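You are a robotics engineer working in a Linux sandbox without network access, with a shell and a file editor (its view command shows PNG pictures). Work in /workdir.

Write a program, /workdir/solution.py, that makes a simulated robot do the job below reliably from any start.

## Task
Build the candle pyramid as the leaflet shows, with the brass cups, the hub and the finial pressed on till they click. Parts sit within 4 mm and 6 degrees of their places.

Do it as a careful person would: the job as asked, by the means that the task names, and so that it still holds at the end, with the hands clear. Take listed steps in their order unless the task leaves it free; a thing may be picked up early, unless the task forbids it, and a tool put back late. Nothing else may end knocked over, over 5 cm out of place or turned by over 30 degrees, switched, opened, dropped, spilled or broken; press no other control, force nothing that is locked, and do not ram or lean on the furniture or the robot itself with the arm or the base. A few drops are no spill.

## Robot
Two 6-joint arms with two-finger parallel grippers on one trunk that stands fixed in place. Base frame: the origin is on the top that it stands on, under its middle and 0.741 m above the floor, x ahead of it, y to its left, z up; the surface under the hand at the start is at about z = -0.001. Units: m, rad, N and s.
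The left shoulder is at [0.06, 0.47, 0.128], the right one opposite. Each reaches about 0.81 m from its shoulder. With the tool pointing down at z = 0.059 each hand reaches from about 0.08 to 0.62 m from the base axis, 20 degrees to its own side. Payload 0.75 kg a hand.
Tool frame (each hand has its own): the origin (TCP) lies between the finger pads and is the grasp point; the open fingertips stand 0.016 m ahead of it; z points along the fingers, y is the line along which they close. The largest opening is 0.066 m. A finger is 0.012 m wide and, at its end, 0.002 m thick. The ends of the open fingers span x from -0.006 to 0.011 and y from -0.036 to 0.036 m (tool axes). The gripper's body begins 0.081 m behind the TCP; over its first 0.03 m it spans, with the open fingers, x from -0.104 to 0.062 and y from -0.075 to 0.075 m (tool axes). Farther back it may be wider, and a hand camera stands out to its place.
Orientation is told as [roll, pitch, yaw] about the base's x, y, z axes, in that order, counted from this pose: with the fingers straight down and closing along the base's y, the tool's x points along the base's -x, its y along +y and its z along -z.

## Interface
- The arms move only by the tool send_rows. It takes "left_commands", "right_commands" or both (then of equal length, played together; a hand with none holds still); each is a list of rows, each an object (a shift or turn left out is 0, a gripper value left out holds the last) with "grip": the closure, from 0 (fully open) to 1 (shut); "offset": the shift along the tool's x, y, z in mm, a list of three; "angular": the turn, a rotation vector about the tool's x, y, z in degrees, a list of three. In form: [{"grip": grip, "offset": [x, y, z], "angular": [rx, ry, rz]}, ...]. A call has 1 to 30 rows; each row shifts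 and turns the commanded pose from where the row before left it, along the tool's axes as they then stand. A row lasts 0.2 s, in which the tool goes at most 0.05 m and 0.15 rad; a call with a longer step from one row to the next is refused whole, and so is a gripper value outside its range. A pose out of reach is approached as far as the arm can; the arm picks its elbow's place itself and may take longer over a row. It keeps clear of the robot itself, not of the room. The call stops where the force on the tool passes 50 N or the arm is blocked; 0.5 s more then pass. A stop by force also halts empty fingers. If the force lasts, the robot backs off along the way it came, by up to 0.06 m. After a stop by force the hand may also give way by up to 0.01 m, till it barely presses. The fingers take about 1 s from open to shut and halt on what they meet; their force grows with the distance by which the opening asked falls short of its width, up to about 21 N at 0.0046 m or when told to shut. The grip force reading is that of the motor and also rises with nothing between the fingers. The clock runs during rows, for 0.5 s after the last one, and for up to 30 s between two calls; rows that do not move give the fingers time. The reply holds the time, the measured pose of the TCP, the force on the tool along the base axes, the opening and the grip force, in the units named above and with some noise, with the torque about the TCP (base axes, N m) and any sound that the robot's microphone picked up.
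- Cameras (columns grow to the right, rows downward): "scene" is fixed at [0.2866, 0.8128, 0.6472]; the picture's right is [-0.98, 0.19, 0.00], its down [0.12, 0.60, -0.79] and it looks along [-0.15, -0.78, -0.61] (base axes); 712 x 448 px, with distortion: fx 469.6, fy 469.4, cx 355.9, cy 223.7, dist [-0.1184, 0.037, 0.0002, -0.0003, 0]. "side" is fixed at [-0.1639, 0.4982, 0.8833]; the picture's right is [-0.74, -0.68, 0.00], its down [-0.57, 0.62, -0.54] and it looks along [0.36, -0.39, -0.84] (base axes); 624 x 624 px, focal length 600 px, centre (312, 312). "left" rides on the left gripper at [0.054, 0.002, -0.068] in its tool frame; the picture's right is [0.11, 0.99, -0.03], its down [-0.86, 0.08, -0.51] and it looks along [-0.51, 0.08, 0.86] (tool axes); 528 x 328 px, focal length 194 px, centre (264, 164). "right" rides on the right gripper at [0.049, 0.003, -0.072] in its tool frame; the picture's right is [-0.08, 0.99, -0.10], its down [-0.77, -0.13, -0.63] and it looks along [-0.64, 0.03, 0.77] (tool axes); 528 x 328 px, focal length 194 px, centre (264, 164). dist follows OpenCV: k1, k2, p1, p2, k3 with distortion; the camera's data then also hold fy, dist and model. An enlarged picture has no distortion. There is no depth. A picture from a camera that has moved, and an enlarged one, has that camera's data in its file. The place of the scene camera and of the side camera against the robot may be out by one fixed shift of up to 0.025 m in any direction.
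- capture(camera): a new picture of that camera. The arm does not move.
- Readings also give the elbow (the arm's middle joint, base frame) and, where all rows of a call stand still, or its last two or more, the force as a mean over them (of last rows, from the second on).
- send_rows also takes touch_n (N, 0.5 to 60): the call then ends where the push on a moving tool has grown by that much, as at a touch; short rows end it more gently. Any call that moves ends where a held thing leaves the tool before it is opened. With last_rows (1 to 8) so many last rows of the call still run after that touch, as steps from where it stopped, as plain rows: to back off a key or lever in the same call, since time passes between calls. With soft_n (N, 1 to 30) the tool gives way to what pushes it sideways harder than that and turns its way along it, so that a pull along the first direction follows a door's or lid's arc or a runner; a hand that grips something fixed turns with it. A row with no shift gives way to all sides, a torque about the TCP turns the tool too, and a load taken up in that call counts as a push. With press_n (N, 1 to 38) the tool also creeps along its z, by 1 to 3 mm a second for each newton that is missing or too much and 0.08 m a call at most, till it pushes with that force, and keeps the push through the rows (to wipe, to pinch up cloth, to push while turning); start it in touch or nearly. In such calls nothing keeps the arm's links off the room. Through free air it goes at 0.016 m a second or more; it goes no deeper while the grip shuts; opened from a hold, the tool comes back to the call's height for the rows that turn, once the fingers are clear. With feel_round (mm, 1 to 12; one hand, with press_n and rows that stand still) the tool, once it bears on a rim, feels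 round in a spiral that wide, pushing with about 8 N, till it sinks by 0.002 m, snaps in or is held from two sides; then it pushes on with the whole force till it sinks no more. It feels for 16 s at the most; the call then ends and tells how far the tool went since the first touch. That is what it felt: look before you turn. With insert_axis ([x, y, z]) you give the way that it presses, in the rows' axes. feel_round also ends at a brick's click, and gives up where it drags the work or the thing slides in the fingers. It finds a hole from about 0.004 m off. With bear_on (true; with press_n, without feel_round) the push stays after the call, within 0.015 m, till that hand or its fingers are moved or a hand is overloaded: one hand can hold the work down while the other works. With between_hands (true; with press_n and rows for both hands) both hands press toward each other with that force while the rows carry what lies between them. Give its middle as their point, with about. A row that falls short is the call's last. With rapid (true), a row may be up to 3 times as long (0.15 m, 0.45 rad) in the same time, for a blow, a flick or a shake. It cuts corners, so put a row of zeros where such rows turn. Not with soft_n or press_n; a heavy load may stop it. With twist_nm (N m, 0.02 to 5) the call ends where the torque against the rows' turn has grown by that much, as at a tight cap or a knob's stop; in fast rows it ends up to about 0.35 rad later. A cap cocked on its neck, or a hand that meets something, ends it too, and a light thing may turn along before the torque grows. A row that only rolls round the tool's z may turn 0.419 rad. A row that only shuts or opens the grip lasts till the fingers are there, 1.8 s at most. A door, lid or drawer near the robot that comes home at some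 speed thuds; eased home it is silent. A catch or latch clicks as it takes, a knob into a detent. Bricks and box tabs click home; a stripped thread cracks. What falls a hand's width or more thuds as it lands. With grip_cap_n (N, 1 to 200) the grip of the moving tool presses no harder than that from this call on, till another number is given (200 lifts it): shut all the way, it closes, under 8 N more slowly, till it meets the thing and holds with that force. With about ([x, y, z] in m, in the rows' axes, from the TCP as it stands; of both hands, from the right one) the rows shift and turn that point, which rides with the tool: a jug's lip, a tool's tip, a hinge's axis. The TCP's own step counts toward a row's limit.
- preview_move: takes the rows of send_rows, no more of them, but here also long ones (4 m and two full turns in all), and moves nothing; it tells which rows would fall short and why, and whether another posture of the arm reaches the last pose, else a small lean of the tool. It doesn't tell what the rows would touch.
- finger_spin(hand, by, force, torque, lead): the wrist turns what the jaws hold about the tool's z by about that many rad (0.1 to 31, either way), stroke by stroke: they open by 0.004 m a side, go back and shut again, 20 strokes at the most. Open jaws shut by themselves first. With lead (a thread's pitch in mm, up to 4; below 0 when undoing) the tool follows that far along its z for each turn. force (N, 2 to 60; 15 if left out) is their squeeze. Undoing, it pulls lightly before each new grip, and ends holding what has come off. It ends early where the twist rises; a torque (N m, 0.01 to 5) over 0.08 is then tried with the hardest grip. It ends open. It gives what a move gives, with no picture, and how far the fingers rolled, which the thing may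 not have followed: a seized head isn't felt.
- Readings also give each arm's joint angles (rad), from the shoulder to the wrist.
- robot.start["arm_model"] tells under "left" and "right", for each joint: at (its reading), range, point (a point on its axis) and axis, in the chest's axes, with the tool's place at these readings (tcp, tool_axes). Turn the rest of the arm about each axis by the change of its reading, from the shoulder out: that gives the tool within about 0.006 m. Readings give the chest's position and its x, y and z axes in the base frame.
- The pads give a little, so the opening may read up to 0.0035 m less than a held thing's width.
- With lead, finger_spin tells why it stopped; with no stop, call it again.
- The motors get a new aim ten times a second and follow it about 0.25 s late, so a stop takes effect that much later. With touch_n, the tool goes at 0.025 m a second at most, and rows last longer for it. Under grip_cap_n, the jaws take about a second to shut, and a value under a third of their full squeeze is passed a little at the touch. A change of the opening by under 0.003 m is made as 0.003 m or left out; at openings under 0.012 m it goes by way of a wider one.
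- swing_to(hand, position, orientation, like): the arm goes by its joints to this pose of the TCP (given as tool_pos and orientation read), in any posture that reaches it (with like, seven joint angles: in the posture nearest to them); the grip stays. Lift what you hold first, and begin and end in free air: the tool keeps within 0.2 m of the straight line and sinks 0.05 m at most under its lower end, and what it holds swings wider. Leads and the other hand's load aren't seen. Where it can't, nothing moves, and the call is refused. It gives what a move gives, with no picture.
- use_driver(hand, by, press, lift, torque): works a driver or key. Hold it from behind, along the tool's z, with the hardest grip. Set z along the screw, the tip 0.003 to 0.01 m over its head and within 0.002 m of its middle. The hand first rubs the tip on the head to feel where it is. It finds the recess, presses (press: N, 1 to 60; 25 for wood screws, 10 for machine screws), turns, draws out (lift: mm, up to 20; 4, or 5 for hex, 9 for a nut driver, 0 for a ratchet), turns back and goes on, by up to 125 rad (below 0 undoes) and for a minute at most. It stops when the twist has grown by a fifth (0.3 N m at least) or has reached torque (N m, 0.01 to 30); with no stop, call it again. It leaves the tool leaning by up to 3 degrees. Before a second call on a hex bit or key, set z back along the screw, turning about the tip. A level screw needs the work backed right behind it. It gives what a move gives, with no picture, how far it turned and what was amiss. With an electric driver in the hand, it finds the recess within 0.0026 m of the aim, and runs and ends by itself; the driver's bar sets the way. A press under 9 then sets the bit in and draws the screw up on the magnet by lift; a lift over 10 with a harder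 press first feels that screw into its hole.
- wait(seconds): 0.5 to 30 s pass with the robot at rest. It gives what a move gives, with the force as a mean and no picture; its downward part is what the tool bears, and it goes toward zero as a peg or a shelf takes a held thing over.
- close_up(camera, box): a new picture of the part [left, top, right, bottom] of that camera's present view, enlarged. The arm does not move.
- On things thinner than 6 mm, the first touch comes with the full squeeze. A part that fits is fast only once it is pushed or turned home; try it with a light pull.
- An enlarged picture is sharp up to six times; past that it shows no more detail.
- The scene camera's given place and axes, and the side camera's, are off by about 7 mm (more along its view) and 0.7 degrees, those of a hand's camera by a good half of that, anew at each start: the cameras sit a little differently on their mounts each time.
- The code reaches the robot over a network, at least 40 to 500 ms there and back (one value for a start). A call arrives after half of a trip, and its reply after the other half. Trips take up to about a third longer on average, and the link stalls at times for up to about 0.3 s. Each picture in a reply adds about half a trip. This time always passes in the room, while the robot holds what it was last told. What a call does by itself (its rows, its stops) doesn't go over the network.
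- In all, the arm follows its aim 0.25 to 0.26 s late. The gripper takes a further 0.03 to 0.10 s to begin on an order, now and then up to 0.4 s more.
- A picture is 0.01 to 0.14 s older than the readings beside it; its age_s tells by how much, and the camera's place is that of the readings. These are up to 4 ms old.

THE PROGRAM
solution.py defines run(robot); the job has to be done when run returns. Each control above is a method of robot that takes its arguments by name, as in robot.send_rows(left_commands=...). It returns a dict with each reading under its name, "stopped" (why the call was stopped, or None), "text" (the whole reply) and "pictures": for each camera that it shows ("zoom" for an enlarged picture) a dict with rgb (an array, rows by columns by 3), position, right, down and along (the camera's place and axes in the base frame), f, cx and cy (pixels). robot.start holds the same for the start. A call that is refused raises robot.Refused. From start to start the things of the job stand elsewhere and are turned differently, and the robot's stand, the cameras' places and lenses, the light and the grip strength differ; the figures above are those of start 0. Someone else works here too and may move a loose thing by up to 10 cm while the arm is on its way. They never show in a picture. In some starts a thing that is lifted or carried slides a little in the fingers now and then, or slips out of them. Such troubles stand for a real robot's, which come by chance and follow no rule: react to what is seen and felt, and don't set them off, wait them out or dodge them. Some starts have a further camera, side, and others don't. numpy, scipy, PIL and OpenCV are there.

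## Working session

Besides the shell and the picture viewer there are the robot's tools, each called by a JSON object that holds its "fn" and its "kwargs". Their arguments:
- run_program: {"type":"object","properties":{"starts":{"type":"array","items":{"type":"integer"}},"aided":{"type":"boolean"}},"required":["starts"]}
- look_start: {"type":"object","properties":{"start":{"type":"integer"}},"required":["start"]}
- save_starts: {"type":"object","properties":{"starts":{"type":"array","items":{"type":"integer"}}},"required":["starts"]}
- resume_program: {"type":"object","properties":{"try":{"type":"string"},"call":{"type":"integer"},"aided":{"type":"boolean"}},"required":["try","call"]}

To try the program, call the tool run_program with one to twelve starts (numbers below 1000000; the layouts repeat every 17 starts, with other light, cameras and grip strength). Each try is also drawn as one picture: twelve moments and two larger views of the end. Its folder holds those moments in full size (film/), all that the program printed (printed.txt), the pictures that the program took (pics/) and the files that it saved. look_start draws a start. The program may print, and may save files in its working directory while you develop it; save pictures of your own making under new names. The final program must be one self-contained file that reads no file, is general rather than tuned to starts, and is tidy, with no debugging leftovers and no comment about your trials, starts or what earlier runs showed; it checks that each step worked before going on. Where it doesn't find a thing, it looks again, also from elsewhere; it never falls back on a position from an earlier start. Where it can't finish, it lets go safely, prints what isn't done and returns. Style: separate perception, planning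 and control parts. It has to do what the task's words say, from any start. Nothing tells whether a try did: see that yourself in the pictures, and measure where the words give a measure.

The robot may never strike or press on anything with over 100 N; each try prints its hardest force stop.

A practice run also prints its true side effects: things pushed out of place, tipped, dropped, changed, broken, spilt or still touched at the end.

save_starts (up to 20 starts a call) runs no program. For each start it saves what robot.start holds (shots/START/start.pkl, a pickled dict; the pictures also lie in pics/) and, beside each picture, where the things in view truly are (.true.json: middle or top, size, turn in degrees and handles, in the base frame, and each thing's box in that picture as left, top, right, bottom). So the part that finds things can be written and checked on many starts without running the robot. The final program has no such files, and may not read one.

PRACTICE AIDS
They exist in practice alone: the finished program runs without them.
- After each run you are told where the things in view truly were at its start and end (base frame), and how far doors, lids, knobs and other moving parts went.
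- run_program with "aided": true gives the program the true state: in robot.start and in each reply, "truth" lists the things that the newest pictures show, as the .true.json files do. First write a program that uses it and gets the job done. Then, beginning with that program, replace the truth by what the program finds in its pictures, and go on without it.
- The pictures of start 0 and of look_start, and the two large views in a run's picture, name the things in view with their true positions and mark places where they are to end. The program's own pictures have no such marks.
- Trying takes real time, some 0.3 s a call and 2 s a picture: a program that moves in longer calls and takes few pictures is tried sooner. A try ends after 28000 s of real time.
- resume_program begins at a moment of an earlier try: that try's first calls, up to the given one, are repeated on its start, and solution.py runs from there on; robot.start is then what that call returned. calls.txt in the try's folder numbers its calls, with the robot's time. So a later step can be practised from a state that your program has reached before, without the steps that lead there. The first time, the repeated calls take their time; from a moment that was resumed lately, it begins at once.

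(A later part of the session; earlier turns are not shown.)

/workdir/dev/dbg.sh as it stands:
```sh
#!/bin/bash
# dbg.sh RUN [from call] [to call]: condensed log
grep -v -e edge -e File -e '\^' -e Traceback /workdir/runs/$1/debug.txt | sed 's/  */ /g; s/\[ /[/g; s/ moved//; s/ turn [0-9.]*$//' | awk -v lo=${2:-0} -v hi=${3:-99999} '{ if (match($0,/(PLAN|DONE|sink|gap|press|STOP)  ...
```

{"fn": "run_program", "kwargs": {"starts": [35,36,37,38,39,40,41,42,45,46,47,48]}}

```text
start 35: the program ran to its end; ended at 923 s after 400 calls; force stops 0; side effects: the hand isn't clear of py cup2; picture: runs/024_start35/film.png
truly, at the start (base frame, m): pyramid base middle [0.333, 0.013, 0.031], turned -97.0 degrees; turntable middle [0.411, 0.293, 0.093], turned -86.0 degrees; turned pillar middle [0.418, 0.362, 0.077], turned -173.0 degrees; turned pillar middle [0.41, 0.179, 0.077], turned -74.0 degrees; cross beam middle [0.136, -0.143, 0.004], turned -92.0 degrees; slim red candle middle [0.297, 0.367, 0.042], turned -148.0 degrees; slim red candle middle [0.295, 0.306, 0.042], turned -78.0 degrees; slim red candle middle [0.292, 0.245, 0.042], turned 99.0 degrees; slim red candle middle [0.289, 0.184, 0.042], turned 149.0 degrees; wooden vane middle [0.337, -0.186, 0.036], turned 88.0 degrees; wooden vane middle [0.331, -0.316, 0.036], turned -92.0 degrees; wooden vane middle [0.393, -0.189, 0.036], turned 88.0 degrees; wooden vane middle [0.387, -0.319, 0.036], turned -92.0 degrees; wooden vane middle [0.448, -0.191, 0.036], turned 88.0 degrees; wooden vane middle [0.443, -0.321, 0.036], turned -92.0 degrees; brass candle cup middle [0.232, 0.37, 0.021], turned 97.0 degrees
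truly, at the end (base frame, m): pyramid base middle [0.331, 0.015, 0.031], turned -98.0 degrees; turntable middle [0.331, 0.015, 0.098], turned -141.0 degrees; turned pillar middle [0.323, -0.047, 0.077], turned -121.0 degrees; turned pillar middle [0.339, 0.078, 0.077], turned -171.0 degrees; cross beam middle [0.331, 0.015, 0.144], turned 83.0 degrees; slim red candle middle [0.297, 0.367, 0.042], turned -148.0 degrees; slim red candle middle [0.295, 0.306, 0.042], turned -78.0 degrees; slim red candle middle [0.292, 0.245, 0.042], turned 99.0 degrees; slim red candle middle [0.289, 0.184, 0.042], turned 149.0 degrees; wooden vane middle [0.337, -0.186, 0.036], turned 88.0 degrees; wooden vane middle [0.331, -0.316, 0.036], turned -92.0 degrees; wooden vane middle [0.393, -0.189, 0.036], turned 88.0 degrees; wooden vane middle [0.387, -0.319, 0.036], turned -92.0 degrees; wooden vane middle [0.448, -0.191, 0.036], turned 88.0 degrees; wooden vane middle [0.443, -0.321, 0.036], turned -92.0 degrees; brass candle cup middle [0.232, 0.37, 0.021], turned 97.0 degrees
Trying again, as the left arm finds no free way.
Trying again, as the left arm finds no free way.
Trying again, as the left arm finds no free way.
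Trying again, as the left arm finds no free way.
Trying again, as the left arm finds no free way.
Trying again, as the left arm finds no free way.
Trying again, as the left arm finds no free way.
Trying again, as the left arm finds no free way.
Trying again, as the left arm finds no free way.
Giving up, as the left arm finds no free way. Not done: cup, candle, hub, vane, finial.
calls 400 cpu 44

start 36: the program ran to its end; ended at 2617 s after 1472 calls; force stops 0; side effects: none; picture: runs/024_start36/film.png
truly, at the start (base frame, m): pyramid base middle [0.288, 0.028, 0.026], turned -100.0 degrees; turntable middle [0.388, 0.305, 0.088], turned 179.0 degrees; turned pillar middle [0.402, 0.383, 0.072], turned -119.0 degrees; turned pillar middle [0.383, 0.199, 0.072], turned 38.0 degrees; cross beam middle [0.09, -0.233, 0.01], turned 151.0 degrees; slim red candle middle [0.28, 0.396, 0.037], turned -75.0 degrees; slim red candle middle [0.273, 0.334, 0.037], turned -120.0 degrees; slim red candle middle [0.267, 0.273, 0.037], turned -109.0 degrees; slim red candle middle [0.26, 0.211, 0.037], turned 69.0 degrees; wooden vane middle [0.3, -0.187, 0.031], turned 93.0 degrees; wooden vane middle [0.307, -0.319, 0.031], turned -87.0 degrees; wooden vane middle [0.357, -0.184, 0.031], turned 93.0 degrees; wooden vane middle [0.363, -0.316, 0.031], turned -87.0 degrees; wooden vane middle [0.413, -0.182, 0.031], turned 93.0 degrees; wooden vane middle [0.42, -0.314, 0.031], turned -87.0 degrees; brass candle cup middle [0.025, 0.223, 0.006], turned -87.0 degrees
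truly, at the end (base frame, m): pyramid base middle [0.289, 0.026, 0.026], turned -100.0 degrees; turntable middle [0.289, 0.025, 0.093], turned 2.0 degrees; turned pillar middle [0.3, 0.089, 0.072], turned 22.0 degrees; turned pillar middle [0.278, -0.037, 0.072], turned -19.0 degrees; cross beam middle [0.289, 0.026, 0.14], turned 80.0 degrees; slim red candle middle [0.22, -0.023, 0.054], turned -144.0 degrees; slim red candle middle [0.338, -0.042, 0.054], turned -68.0 degrees; slim red candle middle [0.24, 0.095, 0.054], turned 137.0 degrees; slim red candle middle [0.358, 0.075, 0.054], turned 14.0 degrees; wooden vane middle [0.278, -0.041, 0.176], turned -100.0 degrees; wooden vane middle [0.238, 0.066, 0.178], turned 140.0 degrees; wooden vane middle [0.227, 0.001, 0.176], turned -160.0 degrees; wooden vane middle [0.3, 0.089, 0.178], turned 80.0 degrees; wooden vane middle [0.34, -0.018, 0.176], turned -39.0 degrees; wooden vane middle [0.351, 0.047, 0.177], turned 21.0 degrees; brass candle cup middle [0.22, -0.023, 0.016], turned -52.0 degrees
Trying again, as stopped in row 4 (left hand): the held thing left the tool; the commanded pose is now the measured one.
Trying again, as the right arm finds no free way.
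Trying again, as the right arm finds no free way.
Trying again, as the finial does not go in.
calls 1472 cpu 101

start 37: the program ran to its end; ended at 2158 s after 1174 calls; force stops 0; side effects: none; picture: runs/024_start37/film.png
truly, at the start (base frame, m): pyramid base middle [0.268, 0.0, 0.025], turned -93.0 degrees; turntable middle [0.372, 0.277, 0.081], turned -170.0 degrees; turned pillar middle [0.418, 0.339, 0.067], turned -45.0 degrees; turned pillar middle [0.413, 0.172, 0.067], turned 48.0 degrees; cross beam middle [0.041, -0.133, 0.0], turned -174.0 degrees; slim red candle middle [0.307, 0.342, 0.035], turned 63.0 degrees; slim red candle middle [0.306, 0.287, 0.035], turned 171.0 degrees; slim red candle middle [0.304, 0.231, 0.035], turned 23.0 degrees; slim red candle middle [0.302, 0.175, 0.035], turned 122.0 degrees; wooden vane middle [0.271, -0.22, 0.03], turned 80.0 degrees; wooden vane middle [0.249, -0.337, 0.03], turned -100.0 degrees; wooden vane middle [0.321, -0.229, 0.03], turned 80.0 degrees; wooden vane middle [0.299, -0.346, 0.03], turned -100.0 degrees; wooden vane middle [0.371, -0.238, 0.03], turned 80.0 degrees; wooden vane middle [0.349, -0.355, 0.03], turned -100.0 degrees; brass candle cup middle [0.248, 0.344, 0.016], turned 152.0 degrees
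truly, at the end (base frame, m): pyramid base middle [0.266, 0.002, 0.025], turned -93.0 degrees; turntable middle [0.266, 0.002, 0.086], turned -175.0 degrees; turned pillar middle [0.269, 0.059, 0.067], turned 177.0 degrees; turned pillar middle [0.263, -0.056, 0.067], turned -105.0 degrees; cross beam middle [0.266, 0.002, 0.128], turned 87.0 degrees; slim red candle middle [0.322, 0.053, 0.051], turned 30.0 degrees; slim red candle middle [0.215, 0.058, 0.051], turned -175.0 degrees; slim red candle middle [0.21, -0.05, 0.051], turned -145.0 degrees; slim red candle middle [0.317, -0.055, 0.051], turned 179.0 degrees; wooden vane middle [0.255, 0.062, 0.16], turned 100.0 degrees; wooden vane middle [0.209, 0.024, 0.16], turned 160.0 degrees; wooden vane middle [0.311, 0.041, 0.161], turned 40.0 degrees; wooden vane middle [0.275, -0.055, 0.162], turned -80.0 degrees; wooden vane middle [0.321, -0.017, 0.162], turned -20.0 degrees; wooden vane middle [0.219, -0.034, 0.161], turned -140.0 degrees; brass candle cup middle [0.21, -0.05, 0.016], turned -91.0 degrees
Trying again, as stopped in row 3 (right hand): the held thing left the tool; the commanded pose is now the measured one.
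calls 1174 cpu 78

start 38: the program ran to its end; ended at 2521 s after 1318 calls; force stops 0; side effects: none; picture: runs/024_start38/film.png
truly, at the start (base frame, m): pyramid base middle [0.371, 0.094, 0.026], turned -70.0 degrees; turntable middle [0.458, 0.352, 0.08], turned 89.0 degrees; turned pillar middle [0.48, 0.413, 0.067], turned -82.0 degrees; turned pillar middle [0.455, 0.254, 0.067], turned 119.0 degrees; cross beam middle [0.174, -0.102, 0.002], turned 103.0 degrees; slim red candle middle [0.375, 0.429, 0.036], turned 71.0 degrees; slim red candle middle [0.367, 0.376, 0.036], turned -155.0 degrees; slim red candle middle [0.358, 0.323, 0.036], turned -148.0 degrees; slim red candle middle [0.35, 0.27, 0.036], turned -100.0 degrees; wooden vane middle [0.351, -0.123, 0.031], turned 89.0 degrees; wooden vane middle [0.35, -0.237, 0.031], turned -91.0 degrees; wooden vane middle [0.4, -0.123, 0.031], turned 89.0 degrees; wooden vane middle [0.398, -0.238, 0.031], turned -91.0 degrees; wooden vane middle [0.449, -0.124, 0.031], turned 89.0 degrees; wooden vane middle [0.447, -0.238, 0.031], turned -91.0 degrees; brass candle cup middle [0.082, 0.343, 0.009], turned -35.0 degrees
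truly, at the end (base frame, m): pyramid base middle [0.371, 0.095, 0.026], turned -70.0 degrees; turntable middle [0.371, 0.096, 0.085], turned 3.0 degrees; turned pillar middle [0.352, 0.147, 0.067], turned -2.0 degrees; turned pillar middle [0.39, 0.043, 0.067], turned 93.0 degrees; cross beam middle [0.371, 0.095, 0.125], turned 110.0 degrees; slim red candle middle [0.437, 0.064, 0.051], turned -127.0 degrees; slim red candle middle [0.34, 0.029, 0.051], turned -134.0 degrees; slim red candle middle [0.305, 0.126, 0.051], turned -67.0 degrees; slim red candle middle [0.402, 0.161, 0.051], turned 162.0 degrees; wooden vane middle [0.315, 0.105, 0.157], turned 171.0 degrees; wooden vane middle [0.408, 0.141, 0.156], turned 51.0 degrees; wooden vane middle [0.428, 0.087, 0.157], turned -9.0 degrees; wooden vane middle [0.392, 0.043, 0.158], turned -69.0 degrees; wooden vane middle [0.351, 0.149, 0.157], turned 111.0 degrees; wooden vane middle [0.336, 0.052, 0.158], turned -129.0 degrees; brass candle cup middle [0.305, 0.126, 0.018], turned -106.0 degrees
calls 1318 cpu 65

start 39: the program ran to its end; ended at 2294 s after 1235 calls; force stops 0; side effects: none; picture: runs/024_start39/film.png
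truly, at the start (base frame, m): pyramid base middle [0.297, 0.053, 0.033], turned -88.0 degrees; turntable middle [0.375, 0.327, 0.095], turned -87.0 degrees; turned pillar middle [0.401, 0.391, 0.079], turned -90.0 degrees; turned pillar middle [0.408, 0.207, 0.079], turned 128.0 degrees; cross beam middle [0.25, -0.126, 0.024], turned -51.0 degrees; slim red candle middle [0.279, 0.385, 0.044], turned -14.0 degrees; slim red candle middle [0.282, 0.324, 0.044], turned -16.0 degrees; slim red candle middle [0.285, 0.263, 0.044], turned -29.0 degrees; slim red candle middle [0.287, 0.202, 0.044], turned 176.0 degrees; wooden vane middle [0.356, -0.134, 0.038], turned 92.0 degrees; wooden vane middle [0.361, -0.265, 0.038], turned -88.0 degrees; wooden vane middle [0.412, -0.132, 0.038], turned 92.0 degrees; wooden vane middle [0.417, -0.263, 0.038], turned -88.0 degrees; wooden vane middle [0.467, -0.13, 0.038], turned 92.0 degrees; wooden vane middle [0.473, -0.26, 0.038], turned -88.0 degrees; brass candle cup middle [0.059, 0.216, 0.013], turned -157.0 degrees
truly, at the end (base frame, m): pyramid base middle [0.297, 0.053, 0.033], turned -88.0 degrees; turntable middle [0.297, 0.053, 0.1], turned 171.0 degrees; turned pillar middle [0.299, -0.01, 0.079], turned -87.0 degrees; turned pillar middle [0.294, 0.117, 0.079], turned 55.0 degrees; cross beam middle [0.297, 0.053, 0.146], turned -88.0 degrees; slim red candle middle [0.354, 0.115, 0.061], turned 48.0 degrees; slim red candle middle [0.359, -0.004, 0.061], turned 91.0 degrees; slim red candle middle [0.24, -0.008, 0.061], turned 138.0 degrees; slim red candle middle [0.235, 0.11, 0.061], turned -152.0 degrees; wooden vane middle [0.25, 0.098, 0.183], turned 137.0 degrees; wooden vane middle [0.312, 0.117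, 0.182], turned 77.0 degrees; wooden vane middle [0.36, 0.072, 0.182], turned 17.0 degrees; wooden vane middle [0.283, -0.01, 0.183], turned -103.0 degrees; wooden vane middle [0.345, 0.009, 0.182], turned -43.0 degrees; wooden vane middle [0.235, 0.035, 0.183], turned -163.0 degrees; brass candle cup middle [0.358, -0.003, 0.023], turned -155.0 degrees
calls 1235 cpu 72

start 40: the program ran to its end; ended at 3481 s after 1600 calls; force stops 0; side effects: none; picture: runs/024_start40/film.png
truly, at the start (base frame, m): pyramid base middle [0.386, 0.055, 0.025], turned -76.0 degrees; turntable middle [0.383, 0.315, 0.084], turned 153.0 degrees; turned pillar middle [0.383, 0.414, 0.069], turned -85.0 degrees; turned pillar middle [0.386, 0.237, 0.069], turned 63.0 degrees; cross beam middle [0.215, -0.206, 0.009], turned 133.0 degrees; slim red candle middle [0.266, 0.412, 0.035], turned 73.0 degrees; slim red candle middle [0.267, 0.353, 0.035], turned 128.0 degrees; slim red candle middle [0.268, 0.294, 0.035], turned 119.0 degrees; slim red candle middle [0.269, 0.235, 0.035], turned -170.0 degrees; wooden vane middle [0.399, -0.129, 0.029], turned 103.0 degrees; wooden vane middle [0.428, -0.251, 0.029], turned -77.0 degrees; wooden vane middle [0.452, -0.117, 0.029], turned 103.0 degrees; wooden vane middle [0.48, -0.239, 0.029], turned -77.0 degrees; wooden vane middle [0.504, -0.105, 0.029], turned 103.0 degrees; wooden vane middle [0.532, -0.227, 0.029], turned -77.0 degrees; brass candle cup middle [0.156, 0.25, 0.006], turned 78.0 degrees
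truly, at the end (base frame, m): pyramid base middle [0.385, 0.056, 0.025], turned -76.0 degrees; turntable middle [0.384, 0.056, 0.089], turned -97.0 degrees; turned pillar middle [0.399, -0.003, 0.069], turned -106.0 degrees; turned pillar middle [0.37, 0.115, 0.069], turned -150.0 degrees; cross beam middle [0.384, 0.056, 0.133], turned 104.0 degrees; slim red candle middle [0.316, 0.097, 0.052], turned -2.0 degrees; slim red candle middle [0.426, 0.125, 0.052], turned 83.0 degrees; slim red candle middle [0.343, -0.013, 0.052], turned 178.0 degrees; slim red candle middle [0.454, 0.014, 0.052], turned 70.0 degrees; wooden vane middle [0.344, 0.008, 0.168], turned -130.0 degrees; wooden vane middle [0.424, 0.104, 0.168], turned 50.0 degrees; wooden vane middle [0.406, -0.003, 0.168], turned -70.0 degrees; wooden vane middle [0.362, 0.115, 0.168], turned 110.0 degrees; wooden vane middle [0.446, 0.045, 0.169], turned -10.0 degrees; wooden vane middle [0.322, 0.066, 0.168], turned 170.0 degrees; brass candle cup middle [0.453, 0.014, 0.015], turned -42.0 degrees
Trying again, as a cup is not to be seen.
calls 1600 cpu 85

start 41: the program ran to its end; ended at 2147 s after 1213 calls; force stops 0; side effects: none; picture: runs/024_start41/film.png
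truly, at the start (base frame, m): pyramid base middle [0.287, 0.011, 0.026], turned -114.0 degrees; turntable middle [0.408, 0.262, 0.084], turned -115.0 degrees; turned pillar middle [0.421, 0.328, 0.069], turned -94.0 degrees; turned pillar middle [0.39, 0.158, 0.069], turned -64.0 degrees; cross beam middle [0.029, -0.222, 0.009], turned -158.0 degrees; slim red candle middle [0.309, 0.349, 0.036], turned 46.0 degrees; slim red candle middle [0.299, 0.292, 0.036], turned -155.0 degrees; slim red candle middle [0.288, 0.235, 0.036], turned 65.0 degrees; slim red candle middle [0.278, 0.178, 0.036], turned -5.0 degrees; wooden vane middle [0.251, -0.179, 0.03], turned 88.0 degrees; wooden vane middle [0.246, -0.302, 0.03], turned -92.0 degrees; wooden vane middle [0.304, -0.181, 0.03], turned 88.0 degrees; wooden vane middle [0.299, -0.304, 0.03], turned -92.0 degrees; wooden vane middle [0.356, -0.183, 0.03], turned 88.0 degrees; wooden vane middle [0.352, -0.306, 0.03], turned -92.0 degrees; brass candle cup middle [0.248, 0.36, 0.016], turned 66.0 degrees
truly, at the end (base frame, m): pyramid base middle [0.287, 0.011, 0.026], turned -114.0 degrees; turntable middle [0.286, 0.01, 0.089], turned -77.0 degrees; turned pillar middle [0.311, 0.065, 0.069], turned -29.0 degrees; turned pillar middle [0.262, -0.044, 0.069], turned -28.0 degrees; cross beam middle [0.286, 0.01, 0.132], turned 66.0 degrees; slim red candle middle [0.361, 0.039, 0.052], turned -39.0 degrees; slim red candle middle [0.259, 0.085, 0.052], turned -45.0 degrees; slim red candle middle [0.214, -0.017, 0.052], turned 100.0 degrees; slim red candle middle [0.315, -0.063, 0.052], turned 91.0 degrees; wooden vane middle [0.313, -0.046, 0.166], turned -63.0 degrees; wooden vane middle [0.319, 0.061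, 0.168], turned 57.0 degrees; wooden vane middle [0.257, 0.064, 0.167], turned 117.0 degrees; wooden vane middle [0.224, 0.012, 0.166], turned 177.0 degrees; wooden vane middle [0.347, 0.006, 0.167], turned -3.0 degrees; wooden vane middle [0.252, -0.043, 0.165], turned -123.0 degrees; brass candle cup middle [0.315, -0.063, 0.016], turned -109.0 degrees
calls 1213 cpu 67

start 42: the program ran to its end; ended at 2864 s after 1367 calls; force stops 0; side effects: none; picture: runs/024_start42/film.png
truly, at the start (base frame, m): pyramid base middle [0.356, -0.033, 0.023], turned -91.0 degrees; turntable middle [0.469, 0.241, 0.08], turned 163.0 degrees; turned pillar middle [0.442, 0.343, 0.066], turned 0.0 degrees; turned pillar middle [0.435, 0.171, 0.066], turned -139.0 degrees; cross beam middle [0.088, -0.198, 0.006], turned -27.0 degrees; slim red candle middle [0.328, 0.347, 0.033], turned -105.0 degrees; slim red candle middle [0.326, 0.29, 0.033], turned 53.0 degrees; slim red candle middle [0.324, 0.233, 0.033], turned -136.0 degrees; slim red candle middle [0.322, 0.175, 0.033], turned 143.0 degrees; wooden vane middle [0.309, -0.22, 0.027], turned 81.0 degrees; wooden vane middle [0.289, -0.341, 0.027], turned -99.0 degrees; wooden vane middle [0.361, -0.229, 0.027], turned 81.0 degrees; wooden vane middle [0.341, -0.349, 0.027], turned -99.0 degrees; wooden vane middle [0.412, -0.237, 0.027], turned 81.0 degrees; wooden vane middle [0.392, -0.358, 0.027], turned -99.0 degrees; brass candle cup middle [0.189, 0.312, 0.004], turned 84.0 degrees
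truly, at the end (base frame, m): pyramid base middle [0.356, -0.032, 0.023], turned -90.0 degrees; turntable middle [0.355, -0.032, 0.085], turned -85.0 degrees; turned pillar middle [0.356, 0.028, 0.066], turned -44.0 degrees; turned pillar middle [0.355, -0.091, 0.066], turned -144.0 degrees; cross beam middle [0.355, -0.032, 0.128], turned -91.0 degrees; slim red candle middle [0.411, -0.087, 0.049], turned -30.0 degrees; slim red candle middle [0.301, 0.024, 0.049], turned -157.0 degrees; slim red candle middle [0.411, 0.024, 0.049], turned 58.0 degrees; slim red candle middle [0.3, -0.086, 0.049], turned -113.0 degrees; wooden vane middle [0.36, -0.093, 0.162], turned -85.0 degrees; wooden vane middle [0.35, 0.029, 0.163], turned 95.0 degrees; wooden vane middle [0.41, -0.058, 0.163], turned -25.0 degrees; wooden vane middle [0.405, 0.002, 0.163], turned 35.0 degrees; wooden vane middle [0.305, -0.067, 0.162], turned -145.0 degrees; wooden vane middle [0.3, -0.006, 0.162], turned 155.0 degrees; brass candle cup middle [0.301, 0.024, 0.013], turned -122.0 degrees
Trying again, as stopped in row 9 (right hand): the held thing left the tool; the commanded pose is now the measured one.
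Trying again, as the left arm does not follow.
Trying again, as the left arm does not follow.
Trying again, as the left arm does not follow.
Trying again, as the left arm does not follow.
calls 1367 cpu 83

start 45: the program ran to its end; ended at 2587 s after 1261 calls; force stops 0; side effects: none; picture: runs/024_start45/film.png
truly, at the start (base frame, m): pyramid base middle [0.317, 0.024, 0.024], turned -84.0 degrees; turntable middle [0.422, 0.256, 0.084], turned 92.0 degrees; turned pillar middle [0.464, 0.364, 0.069], turned -9.0 degrees; turned pillar middle [0.438, 0.189, 0.069], turned 166.0 degrees; cross beam middle [0.133, -0.2, 0.011], turned 143.0 degrees; slim red candle middle [0.348, 0.382, 0.035], turned 8.0 degrees; slim red candle middle [0.339, 0.323, 0.035], turned 6.0 degrees; slim red candle middle [0.331, 0.265, 0.035], turned 126.0 degrees; slim red candle middle [0.322, 0.206, 0.035], turned -96.0 degrees; wooden vane middle [0.322, -0.194, 0.029], turned 88.0 degrees; wooden vane middle [0.319, -0.32, 0.029], turned -92.0 degrees; wooden vane middle [0.376, -0.195, 0.029], turned 88.0 degrees; wooden vane middle [0.373, -0.321, 0.029], turned -92.0 degrees; wooden vane middle [0.43, -0.197, 0.029], turned 88.0 degrees; wooden vane middle [0.427, -0.323, 0.029], turned -92.0 degrees; brass candle cup middle [0.266, 0.347, 0.022], turned 112.0 degrees
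truly, at the end (base frame, m): pyramid base middle [0.317, 0.025, 0.024], turned -84.0 degrees; turntable middle [0.316, 0.025, 0.089], turned 61.0 degrees; turned pillar middle [0.323, -0.036, 0.069], turned 28.0 degrees; turned pillar middle [0.31, 0.086, 0.069], turned 112.0 degrees; cross beam middle [0.316, 0.024, 0.134], turned 96.0 degrees; slim red candle middle [0.38, -0.027, 0.052], turned 29.0 degrees; slim red candle middle [0.368, 0.088, 0.052], turned 148.0 degrees; slim red candle middle [0.254, 0.076, 0.052], turned -63.0 degrees; slim red candle middle [0.265, -0.038, 0.052], turned -91.0 degrees; wooden vane middle [0.311, 0.088, 0.169], turned 94.0 degrees; wooden vane middle [0.32, -0.038, 0.169], turned -86.0 degrees; wooden vane middle [0.259, 0.052, 0.169], turned 154.0 degrees; wooden vane middle [0.264, -0.011, 0.169], turned -146.0 degrees; wooden vane middle [0.373, -0.003, 0.169], turned -26.0 degrees; wooden vane middle [0.368, 0.06, 0.169], turned 34.0 degrees; brass candle cup middle [0.254, 0.076, 0.015], turned -21.0 degrees
Trying again, as the turntable is not under the fingers.
calls 1261 cpu 77

start 46: the program ran to its end; ended at 2198 s after 1259 calls; force stops 0; side effects: none; picture: runs/024_start46/film.png
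truly, at the start (base frame, m): pyramid base middle [0.36, -0.003, 0.023], turned 49.0 degrees; turntable middle [0.403, 0.263, 0.081], turned 36.0 degrees; turned pillar middle [0.463, 0.327, 0.066], turned -12.0 degrees; turned pillar middle [0.427, 0.159, 0.066], turned 140.0 degrees; cross beam middle [0.081, -0.231, -0.003], turned 80.0 degrees; slim red candle middle [0.352, 0.352, 0.033], turned -114.0 degrees; slim red candle middle [0.34, 0.295, 0.033], turned 77.0 degrees; slim red candle middle [0.328, 0.239, 0.033], turned 148.0 degrees; slim red candle middle [0.315, 0.183, 0.033], turned 93.0 degrees; wooden vane middle [0.306, -0.214, 0.028], turned 71.0 degrees; wooden vane middle [0.266, -0.33, 0.028], turned -109.0 degrees; wooden vane middle [0.355, -0.231, 0.028], turned 71.0 degrees; wooden vane middle [0.315, -0.347, 0.028], turned -109.0 degrees; wooden vane middle [0.405, -0.248, 0.028], turned 71.0 degrees; wooden vane middle [0.365, -0.364, 0.028], turned -109.0 degrees; brass candle cup middle [0.124, 0.346, 0.005], turned 179.0 degrees
truly, at the end (base frame, m): pyramid base middle [0.362, -0.003, 0.023], turned 50.0 degrees; turntable middle [0.362, -0.003, 0.086], turned 8.0 degrees; turned pillar middle [0.323, -0.048, 0.066], turned 8.0 degrees; turned pillar middle [0.4, 0.043, 0.066], turned 10.0 degrees; cross beam middle [0.362, -0.003, 0.129], turned 50.0 degrees; slim red candle middle [0.368, -0.081, 0.049], turned -124.0 degrees; slim red candle middle [0.356, 0.075, 0.049], turned 141.0 degrees; slim red candle middle [0.441, 0.004, 0.049], turned -118.0 degrees; slim red candle middle [0.284, -0.009, 0.049], turned 37.0 degrees; wooden vane middle [0.39, 0.051, 0.164], turned 62.0 degrees; wooden vane middle [0.394,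 -0.055, 0.163], turned -58.0 degrees; wooden vane middle [0.423, -0.001, 0.164], turned 2.0 degrees; wooden vane middle [0.329, 0.049, 0.164], turned 122.0 degrees; wooden vane middle [0.3, -0.006, 0.163], turned -178.0 degrees; wooden vane middle [0.333, -0.057, 0.163], turned -118.0 degrees; brass candle cup middle [0.44, 0.004, 0.014], turned -10.0 degrees
calls 1259 cpu 67

start 47: the program ran to its end; ended at 1931 s after 1121 calls; force stops 0; side effects: none; picture: runs/024_start47/film.png
truly, at the start (base frame, m): pyramid base middle [0.242, 0.026, 0.029], turned -166.0 degrees; turntable middle [0.396, 0.25, 0.085], turned -66.0 degrees; turned pillar middle [0.39, 0.34, 0.071], turned -118.0 degrees; turned pillar middle [0.367, 0.176, 0.071], turned -126.0 degrees; cross beam middle [0.195, -0.125, 0.022], turned -51.0 degrees; slim red candle middle [0.282, 0.355, 0.039], turned 103.0 degrees; slim red candle middle [0.275, 0.301, 0.039], turned -180.0 degrees; slim red candle middle [0.267, 0.246, 0.039], turned 45.0 degrees; slim red candle middle [0.259, 0.192, 0.039], turned -79.0 degrees; wooden vane middle [0.333, -0.182, 0.034], turned 80.0 degrees; wooden vane middle [0.313, -0.298, 0.034], turned -100.0 degrees; wooden vane middle [0.383, -0.19, 0.034], turned 80.0 degrees; wooden vane middle [0.363, -0.306, 0.034], turned -100.0 degrees; wooden vane middle [0.432, -0.199, 0.034], turned 80.0 degrees; wooden vane middle [0.412, -0.315, 0.034], turned -100.0 degrees; brass candle cup middle [0.16, 0.345, 0.012], turned -171.0 degrees
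truly, at the end (base frame, m): pyramid base middle [0.241, 0.028, 0.029], turned -166.0 degrees; turntable middle [0.24, 0.027, 0.09], turned -160.0 degrees; turned pillar middle [0.186, 0.014, 0.071], turned -137.0 degrees; turned pillar middle [0.296, 0.041, 0.071], turned -173.0 degrees; cross beam middle [0.241, 0.027, 0.131], turned -166.0 degrees; slim red candle middle [0.305, -0.011, 0.055], turned 61.0 degrees; slim red candle middle [0.176, 0.067, 0.055], turned 73.0 degrees; slim red candle middle [0.28, 0.092, 0.055], turned -2.0 degrees; slim red candle middle [0.202, -0.037, 0.055], turned 144.0 degrees; wooden vane middle [0.237, -0.031, 0.164], turned -93.0 degrees; wooden vane middle [0.242, 0.086, 0.164], turned 87.0 degrees; wooden vane middle [0.291, 0.055, 0.164], turned 27.0 degrees; wooden vane middle [0.289, -0.004, 0.164], turned -33.0 degrees; wooden vane middle [0.19, 0.059, 0.163], turned 147.0 degrees; wooden vane middle [0.187, 0.001, 0.163], turned -153.0 degrees; brass candle cup middle [0.305, -0.011, 0.02], turned 112.0 degrees
calls 1121 cpu 59

start 48: the program ran to its end; ended at 2444 s after 1172 calls; force stops 0; side effects: none; picture: runs/024_start48/film.png
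truly, at the start (base frame, m): pyramid base middle [0.245, 0.039, 0.021], turned -98.0 degrees; turntable middle [0.391, 0.25, 0.077], turned -58.0 degrees; turned pillar middle [0.397, 0.359, 0.063], turned -143.0 degrees; turned pillar middle [0.374, 0.193, 0.063], turned 99.0 degrees; cross beam middle [0.109, -0.181, 0.013], turned -88.0 degrees; slim red candle middle [0.287, 0.374, 0.031], turned -143.0 degrees; slim red candle middle [0.279, 0.319, 0.031], turned 115.0 degrees; slim red candle middle [0.272, 0.263, 0.031], turned -175.0 degrees; slim red candle middle [0.264, 0.208, 0.031], turned 66.0 degrees; wooden vane middle [0.23, -0.138, 0.025], turned 97.0 degrees; wooden vane middle [0.244, -0.257, 0.025], turned -83.0 degrees; wooden vane middle [0.281, -0.132, 0.025], turned 97.0 degrees; wooden vane middle [0.294, -0.251, 0.025], turned -83.0 degrees; wooden vane middle [0.331, -0.127, 0.025], turned 97.0 degrees; wooden vane middle [0.345, -0.245, 0.025], turned -83.0 degrees; brass candle cup middle [0.039, 0.314, 0.003], turned -137.0 degrees
truly, at the end (base frame, m): pyramid base middle [0.243, 0.044, 0.021], turned -98.0 degrees; turntable middle [0.243, 0.043, 0.082], turned -157.0 degrees; turned pillar middle [0.251, 0.101, 0.063], turned -47.0 degrees; turned pillar middle [0.235, -0.013, 0.063], turned -105.0 degrees; cross beam middle [0.243, 0.043, 0.124], turned -98.0 degrees; slim red candle middle [0.289, -0.017, 0.046], turned 14.0 degrees; slim red candle middle [0.197, 0.105, 0.046], turned -118.0 degrees; slim red candle middle [0.304, 0.089, 0.046], turned 162.0 degrees; slim red candle middle [0.183, -0.002, 0.046], turned -18.0 degrees; wooden vane middle [0.183, 0.035, 0.156], turned -173.0 degrees; wooden vane middle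 [0.278, -0.006, 0.157], turned -53.0 degrees; wooden vane middle [0.301, 0.048, 0.158], turned 7.0 degrees; wooden vane middle [0.266, 0.096, 0.158], turned 67.0 degrees; wooden vane middle [0.207, 0.089, 0.158], turned 127.0 degrees; wooden vane middle [0.219, -0.013, 0.156], turned -113.0 degrees; brass candle cup middle [0.289, -0.017, 0.012], turned 34.0 degrees
Trying again, as the left arm does not follow.
Trying again, as the left arm does not follow.
Trying again, as the right arm does not follow.
Trying again, as the right arm does not follow.
Trying again, as the right arm does not follow.
Trying again, as the right arm does not follow.
Trying again, as the right arm does not follow.
Trying again, as the right arm does not follow.
Trying again, as the right arm does not follow.
Trying again, as the right arm does not follow.
Trying again, as the right arm does not follow.
Giving up, as the right arm does not follow. Not done: finial.
calls 1172 cpu 71
```

```bash
cd /workdir; for r in runs/024_*; do echo "$r snaps $(grep -c 'SOUND.*snap' $r/debug.txt) other: $(grep SOUND $r/debug.txt | grep -v snap | awk '{printf "%s:%s ", $2, $5$6$7}') stamps $(grep -c STAMP $r/debug.txt) pulls $(grep -c PULL $r/debug.txt)"; done; grep -h SOUND runs/024_start36/debug.txt
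```

```text
runs/024_start35 snaps 1 other:  stamps 0 pulls 0
runs/024_start36 snaps 6 other:  stamps 4 pulls 0
runs/024_start37 snaps 6 other:  stamps 1 pulls 0
runs/024_start38 snaps 6 other:  stamps 0 pulls 0
runs/024_start39 snaps 6 other:  stamps 0 pulls 0
runs/024_start40 snaps 6 other:  stamps 7 pulls 0
runs/024_start41 snaps 6 other:  stamps 1 pulls 0
runs/024_start42 snaps 6 other:  stamps 1 pulls 0
runs/024_start45 snaps 6 other:  stamps 0 pulls 0
runs/024_start46 snaps 6 other:  stamps 0 pulls 0
runs/024_start47 snaps 6 other:  stamps 1 pulls 0
runs/024_start48 snaps 5 other:  stamps 0 pulls 0
   SOUND 435 heard snap
   SOUND 543 heard snap
   SOUND 588 heard snap
   SOUND 636 heard snap
   SOUND 895 heard snap
   SOUND 1466 heard snap
```

```bash
cd /workdir && cat src/h_*.py
```

```text
# ======================================================================================
# Planning: free space, routes, places to look from, and grips.
# ======================================================================================

FAR, HOVER, LEAST_MARGIN, REGRIP_COST = 40.0, 25.0, 7.0, 2.5
ESCAPES = [UP, *(spin[:3] @ turn_y(slant * DEG)[:, 2] for slant in (40, 85) for spin in spins(8))]
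JOINT_LEVERS = np.array([520, 520, 380, 240, 240, 110])
RAISE_SHOULDER = -np.eye(6)[1] / JOINT_LEVERS[1]
BOUNDS = [Shape([box(*sides, 200)], grain=200) for sides in (
    ((690, 900), (-900, 900), (0, 900)), ((560, 900), (-900, 900), (430, 900)),
    ((150, 900), (-900, -570), (0, 100)), ((150, 900), (600, 900), (0, 80)))]
UNSEEN = Shape([box((0, 900), (-600, 600), (0, 170), 200), box((450, 900), (-600, 600), (0, 270), 200)], grain=200)


def parked(chain):
    return chain.solve(shift(260, 400 * SIDES[chain.side], 290) @ FINGERS_DOWN)


def travel(a, b):
    """About how far the hand moves between two sets of joint angles."""
    return norm((b - a) * JOINT_LEVERS, axis=-1)


class Space:
    """What one arm, and the thing it holds, has to keep clear of.

    For work on a part, that part and the other arm are left out, the fingers may go between
    the vanes, and there has to be room to travel off.
    """

    def __init__(self, scene, chain, part=None):
        self.chain, self.at_work = chain, part is not None
        self.table = np.clip(part.skin()[:, 2].min(), -4, 0) if part else 0
        self.loads = [thing for thing in scene.things if thing.parent is chain and thing is not part]
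        other = next(other for other in scene.chains if other is not chain)
        bodies = scene.bodies(part, *self.loads) + chain.stand() + other.stand()
        bodies += [Body(None, ROTOR_SWEEP, vane.parent.pose()) for vane in scene.of(VANE) if vane.seat][:1]
        shunned = [Body(None, shape, np.eye(4)) for shape in [MAST, *BOUNDS] + [UNSEEN] * (not scene.surveyed)]
        if not part:
            bodies, shunned = bodies + shunned, other.bodies(other.joints, FULL_GAP)
        self.berths = np.repeat([0.0, 8 if part else 25], [len(bodies), len(shunned)])
        bodies += shunned
        self.shapes = [body.shape for body in bodies]
        self.into = inverse(np.array([body.pose for body in bodies]))
        self.centres = np.array([shape.centre for shape in self.shapes])[:, None]
        self.extents = np.array([shape.extent for shape in self.shapes])[:, None]

    def clearance_of(self, shape, poses):
        points, slack = apply(poses, shape.skin), max(0.0, 0.4 * (shape.grain - 8))
        result = np.minimum(points[..., 2].min(1) - self.table, FAR)
        outside = np.maximum(abs(apply(self.into, apply(poses, shape.centre[None])[:, 0]) - self.centres) - self.extents, 0)
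        near = norm(outside, axis=2) < shape.radius + FAR + self.berths[:, None]
        if self.at_work and ROTOR_SWEEP in self.shapes:
            near[self.shapes.index(ROTOR_SWEEP)] &= shape in (PALM, FOREARM)
        for i in np.flatnonzero(near.any(1)):
            local = apply(self.into[i], points[near[i]])
            close = (abs(local - self.centres[i]) < self.extents[i] + FAR / 2 + self.berths[i] + slack).all(2)
            gaps = np.full(close.shape, FAR)
            gaps[close] = self.shapes[i].distance(local[close]) - self.berths[i] - slack
            result[near[i]] = np.minimum(result[near[i]], gaps.min(1))
        return result

    def clearance(self, joints, gap):
        """The room left round the arm and its load, for each set of joint angles."""
        bodies = self.chain.bodies(joints, gap)[:-1]
        bodies += [Body(load, load.kind.shape, self.chain.tool(joints) @ load.value) for load in self.loads]
        return np.minimum.reduce([guard_room(joints, gap)] + [self.clearance_of(shape, poses) for _, shape, poses in bodies])

    def passable(self, a, b, margin):
        path = np.linspace(a, b, int(travel(a, b) / 14) + 2)
        return all(self.clearance(part, self.chain.gap).min() > margin for part in (path[::5], path))

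    def ladder(self, joints):
        """Poses that lead from this one up into the open; at a slant where that makes more room and nothing touches."""
        rungs, rooms = [joints], [self.clearance(joints[None], self.chain.gap)[0]]
        for step in (15, 25, 30, 40, 40, 50, 50):
            tool = self.chain.tool(rungs[-1])
            ways = self.chain.solve(np.array([shift(*step * way) @ tool for way in (ESCAPES if rooms[-1] > 0 else [UP])]))
            ways = np.vstack([ways[in_range(ways, 0.7)], rungs[-1] + 0.6 * step * RAISE_SHOULDER])
            room = self.clearance(ways, self.chain.gap)
            order = np.argsort(-np.minimum(room, 18) - 0.5 * self.chain.tool(ways)[:, 2, 3])
            best = next((i for i in order[:4] if self.passable(rungs[-1], ways[i], min(5.0, rooms[-1] - 2))), None)
            if best is None:
                break
            rungs.append(ways[best])
            rooms.append(room[best])
        return rungs, rooms

    def grow(self, paths, target):
        """Extends the nearest of the paths as far toward the target as it can go."""
        path = min(paths, key=lambda path: travel(path[-1], target))
        line = np.linspace(path[-1], target, int(travel(path[-1], target) / 14) + 3)[1:]
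        free = np.logical_and.accumulate(in_range(line, 0.7) & (self.clearance(line, self.chain.gap) > LEAST_MARGIN))
        if free[1]:
            path = [*path, line[free][-1 if free[-1] else -2]]
            paths.append(path)
        return path

    def detour(self, up, down, trail):
        """Grows paths at random from two ladders, and from the trail by which the arm came, till they meet."""
        forth, back = ([rungs[:i + 1] for i in range(len(rungs))] for rungs in (up, down))
        retreat = up[:1]
        for joints in trail[::-1]:
            if self.passable(retreat[-1], joints, 2):
                retreat = [*retreat, joints]
                forth.append(retreat)
        marks = np.array([up[0], down[0], parked(self.chain)])
        for first, second in [(forth, back), (back, forth)] * 100:
            lead = self.grow(first, dice.uniform(marks.min(0) - 0.5, marks.max(0) + 0.5))
            reply = self.grow(second, lead[-1])
            if travel(lead[-1], reply[-1]) < 1:
                return self.straightened((lead + reply[-2::-1])[::1 if first is forth else -1])
        return None

    def straightened(self, path):
        for i in range(len(path)):
            farthest = next((j for j in range(len(path) - 1, i + 1, -1) if self.passable(path[i], path[j], 12)), i + 1)
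            del path[i + 1:farthest]
        return path

    def route(self, goal, trail):
        """Joint angles that lead up, across and down to the goal, or None."""
        (up, room_up), (down, room_down) = self.ladder(self.chain.joints), self.ladder(goal)
        for margin in (15, LEAST_MARGIN):
            for i, j in sorted(itertools.product(range(len(up)), range(len(down))), key=sum):
                if min(room_up[i], room_down[j]) > margin and self.passable(up[i], down[j], margin):
                    return up[:i + 1] + down[j::-1]
        return self.detour(up, down, trail) if min(max(room_up), max(room_down)) > 0 else None


def vantage_points(chain, target, distances, elevations, count=3000):
    """Random joint angles with which the hand's camera looks at the target."""
    azimuth, roll = dice.uniform(0, 2 * math.pi, (2, count))
    cameras = shift(*target) @ turn_z(azimuth) @ turn_y(-(90 + dice.uniform(*elevations, count)) * DEG)
    cameras[:, :3, 3] -= cameras[:, :3, 2] * dice.uniform(*distances, (count, 1))
    cameras = cameras @ turn_z(roll) @ turn_x(dice.uniform(-0.3, -0.1, count)) @ turn_y(dice.uniform(-0.3, 0.3, count))
    joints = chain.solve(cameras @ inverse(chain.camera.value))
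    return joints[in_range(joints) & (abs(joints[:, 3]) < 1.7)]


def calibration_views(scene, chain, base):
    """Looks at the base, those first whose outcome is least sure."""
    joints = vantage_points(chain, base.centre(), (250, 400), (40, 88))[:120]
    joints = joints[Space(scene, chain).clearance(joints, FULL_GAP) > 16]

    def surprise(angles):
        slope = base.jacobian_in(View(chain, {chain: (angles, FULL_GAP)}, chain.lens))
        return np.linalg.slogdet(doubt(0.4, 0.2) + slope @ scene.belief.covariance @ slope.T)[1]

    return sorted(joints, key=surprise, reverse=True)


def clear_views(space, points, screens, posture, distance, elevation, unlike=()):
    """Looks at the points from about this distance and elevation, the clearest first.

    `unlike` holds eye positions whose line of sight should not be repeated.
    """
    chain, target = space.chain, points.mean(0)
    joints = np.vstack([chain.joints, vantage_points(chain, target, (0.7 * distance, 1.7 * distance), (10, 88))])
    sight = (chain.tool(joints) @ chain.camera.value)[:, :3, 3] - target
    costs = ((np.arcsin(unit(sight)[:, 2]) / DEG - elevation) / 25) ** 2 + (np.log(norm(sight, axis=1) / distance) / 0.6) ** 2
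    costs += travel(chain.joints, joints) / 1500
    for eye in unlike:
        costs += 2 * ramp(unit(sight) @ unit(eye - target), 0.6, 1)
    batches = np.array_split(costs.argsort(), len(costs) // 60 + 1)
    free = (i for batch in batches for i in batch[space.clearance(joints[batch], FULL_GAP) > 16])
    order = list(itertools.islice(free, 25))
    for i in order:
        view = View(chain, {**posture, chain: (joints[i], FULL_GAP)}, chain.lens)
        costs[i] += 5 * (1 - view.shows(points, screens).mean())
    return joints[sorted(order, key=lambda i: costs[i])]


Grip = namedtuple("Grip", "chain pinch pose")
Stop = namedtuple("Stop", "pose lift seat")
Move = namedtuple("Move", "chain pinch hold stop spin")


def grips_of(kind, chain):
    """The ways to hold a part such that only the finger pads touch it."""
    for pinch, flip, pitch in itertools.product(kind.pinches, spins(1 if kind.symmetry > 2 else 2), range(-180, 180, 10)):
        pose = shift(pinch.x, 0, pinch.z) @ turn_x(pinch.roll * DEG) @ turn_y(pitch * DEG) @ flip @ FINGERS_DOWN
        pose = pose @ shift(*-PINCH_POINT * chain.size) @ rise(-1.8 * pinch.tight)
        skin = apply(inverse(pose), kind.shape.skin) / chain.size
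        beyond_pads = abs(skin[:, 1]) > pinch.width / 2 / chain.size + 0.5
        room = [finger.distance(skin[beyond_pads] - (0, sign * pinch.width / 2 / chain.size, 0)).min(initial=FAR)
                for sign, finger in FINGERS.items()]
        if min(room) > 0.5 and PALM.distance(skin).min() > 8:
            yield Grip(chain, pinch, pose)


def like_turns(kind):
    """The turns that leave a part the same to the fingers and to its seat."""
    turns = spins(ROUND if kind.symmetry > 2 else kind.symmetry)
    return np.vstack([turns, turns @ rise(2 * kind.shape.centre[2]) @ FINGERS_DOWN]) if kind.reversible else turns


def open_gap(chain, pinch):
    return min(FULL_GAP, pinch.width / chain.size + (8 if pinch.tight else 13))


def way_out(tools):
    """The shift along the faces of the finger pads that raises the tool by a millimetre."""
    way = UP - tools[..., 2:3, 1] * tools[..., :3, 1]
    return way / way[..., 2:]


def drawn_back(tools, height):
    result = tools.copy()
    result[..., :3, 3] += height * way_out(tools)
    return result


def awkwardness(chain, tools, lifts, reserve=0.0):
    """A cost for working at these tool poses and straight above them; infinite where the arm cannot."""
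    costs = 1.2 * np.arccos(np.clip(-tools[..., 2, 2], -1, 1)) ** 2 + 12 * tools[..., 2, 1] ** 2
    upright = (tools[..., 2, 2] < 0.3 * (reserve - 1)) & (abs(tools[..., 2, 1]) < 0.72)
    low = tools[upright]
    high = low.copy()
    high[:, 2, 3] += np.broadcast_to(lifts, upright.shape)[upright]
    joints = chain.solve(np.array([low, high]))
    tight = ramp(joints, JOINT_RANGE[0] + 0.35, JOINT_RANGE[0]) + ramp(joints, JOINT_RANGE[1] - 0.2, JOINT_RANGE[1])
    costs[upright] += np.where(in_range(joints, reserve).all(0), 0.8 * (tight.max(0) ** 2).sum(1), np.inf)
    return np.where(upright, costs, np.inf)


def crampedness(space, tools, lift, gap, needed):
    """A cost for the lack of room at these tool poses and on the way up; infinite with less room than needed."""
    near = space.chain.solve(np.array([tools, drawn_back(tools, HOVER / 2), rise(lift) @ tools]))
    raised = [near[-1] + height * RAISE_SHOULDER for height in (60, 130)]
    room = space.clearance(np.vstack([*near, *raised]), gap).reshape(5, -1)
    return np.where(room[:3].min(0) > needed, (0.8, 0.8, 0.8, 1.2, 1.2) @ ramp(room, 10, 0) ** 2, np.inf)


def cheapest_chain(costs, goals):
    """Stops and grips, by turns, from stop 0 to one of the goals, given the cost of each grip at each stop."""
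    reached, trail, best, steps = np.r_[0, np.full(len(costs) - 1, np.inf)], [], np.inf, None
    for _ in range(4):
        holding = reached[:, None] + costs
        arriving = holding.min(0) + costs + REGRIP_COST
        reached = arriving.min(1)
        trail.append((holding.argmin(0), arriving.argmin(1)))
        if reached[goals].min() < best:
            best, steps = reached[goals].min(), [goals[reached[goals].argmin()]]
            for source, grip in trail[::-1]:
                steps = [source[grip[steps[0]]], grip[steps[0]], *steps]
    return steps


def lay_bys(scene, thing, rests):
    """Ways to set a part down on the bare table, near either arm and between them."""
    kind, places = thing.kind, lattice(range(60, 470, 15), range(-500, 500, 15), [8])
    bodies = scene.bodies(thing) + [Body(None, MAST, np.eye(4))] + [body for chain in scene.chains for body in chain.stand()]
    room = np.minimum.reduce([shape.distance(apply(inverse(pose), places)) for _, shape, pose in bodies])
    for wish in dice.normal(((150, 0), (200, 200), (200, -200), (400, 400), (400, -400)), 20 * thing.setbacks):
        place = places[(np.minimum(room, kind.shape.radius + 35) - 0.2 * norm(places[:, :2] - wish, axis=1)).argmax()]
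        for rest in rests:
            rest = shift(*-apply(rest, kind.shape.centre)[:2], 0) @ rest
            for spin in spins(1 if kind.symmetry > 2 and abs(rest[2, 2]) > 0.99 else 8):
                yield Stop(shift(*place[:2], 0) @ spin @ rest, HOVER, None)


def lift_for(kind):
    """How far a part has to rise to be clear of any seat it may be in."""
    return max(HOVER, *(step.depth + 8 for step in STEPS if step.kind is kind))


def plan_move(scene, thing, goals):
    """The first move on the best way to bring a thing, held or not, to one of the goals; or None.

    The more setbacks the thing has met with, the more is left to chance; if it is hemmed in, less room has to do.
    """
    turns = like_turns(thing.kind)
    stops = [Stop(thing.pose(), lift_for(thing.kind), None), *goals, *lay_bys(scene, thing, thing.kind.firm_rests)]
    held = [Grip(thing.parent, thing.pinch, inverse(thing.value))] if thing.parent in scene.chains else []
    grips = held + [grip for chain in scene.chains for grip in grips_of(thing.kind, chain)]
    spaces = {chain: Space(scene, chain, thing) for chain in scene.chains}
    poses, lifts = np.array([stop.pose @ turns for stop in stops]), np.array([[stop.lift] for stop in stops])
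    leeway, needed = (np.arange(len(grips)) < len(held)) * 0.6, 0.7 - 0.8 * min(thing.hemmed_in, 4)
    costs = np.stack([awkwardness(grip.chain, poses @ grip.pose, lifts, reserve) + grip.pinch.cost / 2
                      for grip, reserve in zip(grips, leeway)], 1)
    costs += 0.3 * max(0, thing.setbacks - 1) * (dice.random(costs.shape[:2] + (1,)) + dice.random(len(turns)))
    if held:
        costs[0], costs[0, 0, 0] = np.inf, 0
    least, checked = costs.min(2), {(0, 0)} if held else set()
    while steps := cheapest_chain(least, np.arange(1, 1 + len(goals))):
        unchecked = {(steps[i + side], steps[i]) for i in range(1, len(steps), 2) for side in (-1, 1)} - checked
        if not unchecked:
            grip, (take, leave) = grips[steps[1]], turns[costs[steps[:3:2], steps[1]].argmin(1)]
            return Move(grip.chain, grip.pinch, take @ grip.pose, stops[steps[2]], leave @ inverse(take))
        for s, g in unchecked:
            chain, pinch, pose = grips[g]
            usable = np.isfinite(costs[s, g])
            tools = poses[s, usable] @ pose
            costs[s, g, usable] += crampedness(spaces[chain], tools, stops[s].lift, open_gap(chain, pinch), needed - 2 * leeway[g])
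            least[s, g] = costs[s, g].min()
        checked |= unchecked
    return None


class Seat(namedtuple("Seat", "host step index")):
    """Where a part belongs."""

    @property
    def place(self):
        return self.step.places[self.index]

    def pose(self):
        return self.host.pose() @ self.place

    def stop(self):
        return Stop(self.pose(), self.step.depth + 14, self)

    def guides(self, scene):
        """The things that the part has to find on its way in."""
        return scene.of(TURNTABLE) + scene.of(PILLAR) if self.step.kind is BEAM else [self.host]

    def gates(self, scene):
        """For each mouth or tip on the way in: the pose to head for, and the height above it where they meet."""
        pose = self.pose()
        if self.step.kind is not BEAM:
            return [(pose, self.step.depth)]
        shaft, *pegs = (apply(inverse(pose) @ guide.pose(), 2 * guide.kind.shape.centre * UP) for guide in self.guides(scene))
        (x, y, _), (run, side, _) = np.mean(pegs, 0), pegs[1] - pegs[0]
        spin = turn_z(math.atan(side / run))
        return [(pose @ shift(*shaft[:2], 0) @ spin, shaft[2]), (pose @ shift(x, y, 0) @ spin, PEG)]


def free_seats(scene, step):
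    taken = [(part.seat.host, part.seat.index) for part in scene.of(step.kind) if part.seat]
    return [Seat(host, step, index) for host in scene.of(step.host) for index in range(len(step.places))
            if (host, index) not in taken]


def plan_stamp(scene, part):
    """How to set the fingertips on a part's crown, as upright as may be; or None.

    Gives the arm's chain, the tool's pose against the crown's place, and the point of the hand that touches.
    """
    crown, options = part.kind.crown, []
    turns = (spins(ROUND)[:, None] @ turn_y(np.arange(-50, 51, 10) * DEG) @ FINGERS_DOWN).reshape(-1, 4, 4)
    for chain in scene.chains:
        points = (FINGERTIP - np.outer(np.sign(turns[:, 2, 0].round(3)), (crown.edge, 0, 0))) * chain.size
        poses = turns @ [shift(*-point) for point in points]
        tools = shift(*apply(part.pose(), crown.z * UP)) @ poses
        joints = chain.solve(tools)
        room = Space(scene, chain, part).clearance(joints, crown.gap)
        costs = awkwardness(chain, tools, HOVER) + 4 * (1 + turns[:, 2, 2]) + 2.5 * ramp(room, 15, 0) ** 2
        costs += np.minimum(travel(chain.joints, joints) / 400, 0.5) + 0.2 * part.setbacks * dice.random(len(costs))
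        options += [(costs[i], chain, poses[i], points[i]) for i in np.flatnonzero(np.isfinite(costs) & (room > 0))]
    return min(options, key=lambda option: option[0])[1:] if options else None
```

```bash
cd /workdir && dev/dbg.sh 024_start35 360 | tail -40
```

```text
 sink 361 +4 left -1.1 z 20.4 [-0.8 -0.7] F 1
 gap 366 left nominal 18.3
 see cup [368] q=0.87 [0.1 0.1 0.4] tilt 0.2
 PLAN 368 cup left (0, 23) lean 39/39 seat [359. -50. 7.]
 see cup [372] q=0.77 [0.1 0.1 -0. ] tilt 0.3
 see base [373] q=0.80 [0. 0.2 -0.1] tilt 0.1
 spread 0.82
 see base [377] q=0.51 [-0. 0.2 0.1] tilt 0.1
 see cup [377] q=0.73 [0. 0.1 0. ] tilt 0.2
 spread 0.44
 sink 381 +10 left 0.5 z 12.7 [0.2 0.9] F 12
 SOUND 396 heard snap
 sink 391 +5 left 4.7 z 6.9 [0.4 0. ] F 23
 see cup [400] q=0.85 [-0.9 1.2 0.3] tilt 0.8
 DONE 400 cup [-0.3 -0.3 0.3 0.7 -0.5 0. ]
Trying again, as the left arm finds no free way.
Trying again, as the left arm finds no free way.
Trying again, as the left arm finds no free way.
Trying again, as the left arm finds no free way.
Trying again, as the left arm finds no free way.
Trying again, as the left arm finds no free way.
Trying again, as the left arm finds no free way.
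Trying again, as the left arm finds no free way.
Trying again, as the left arm finds no free way.
Giving up, as the left arm finds no free way. Not done: cup, candle, hub, vane, finial.
calls 400 cpu 44
 {'swing_to': array([74. , 64.51]), 'send_rows': array([250. , 495.63]), 'close_up': array([76. , 41.65])}
```

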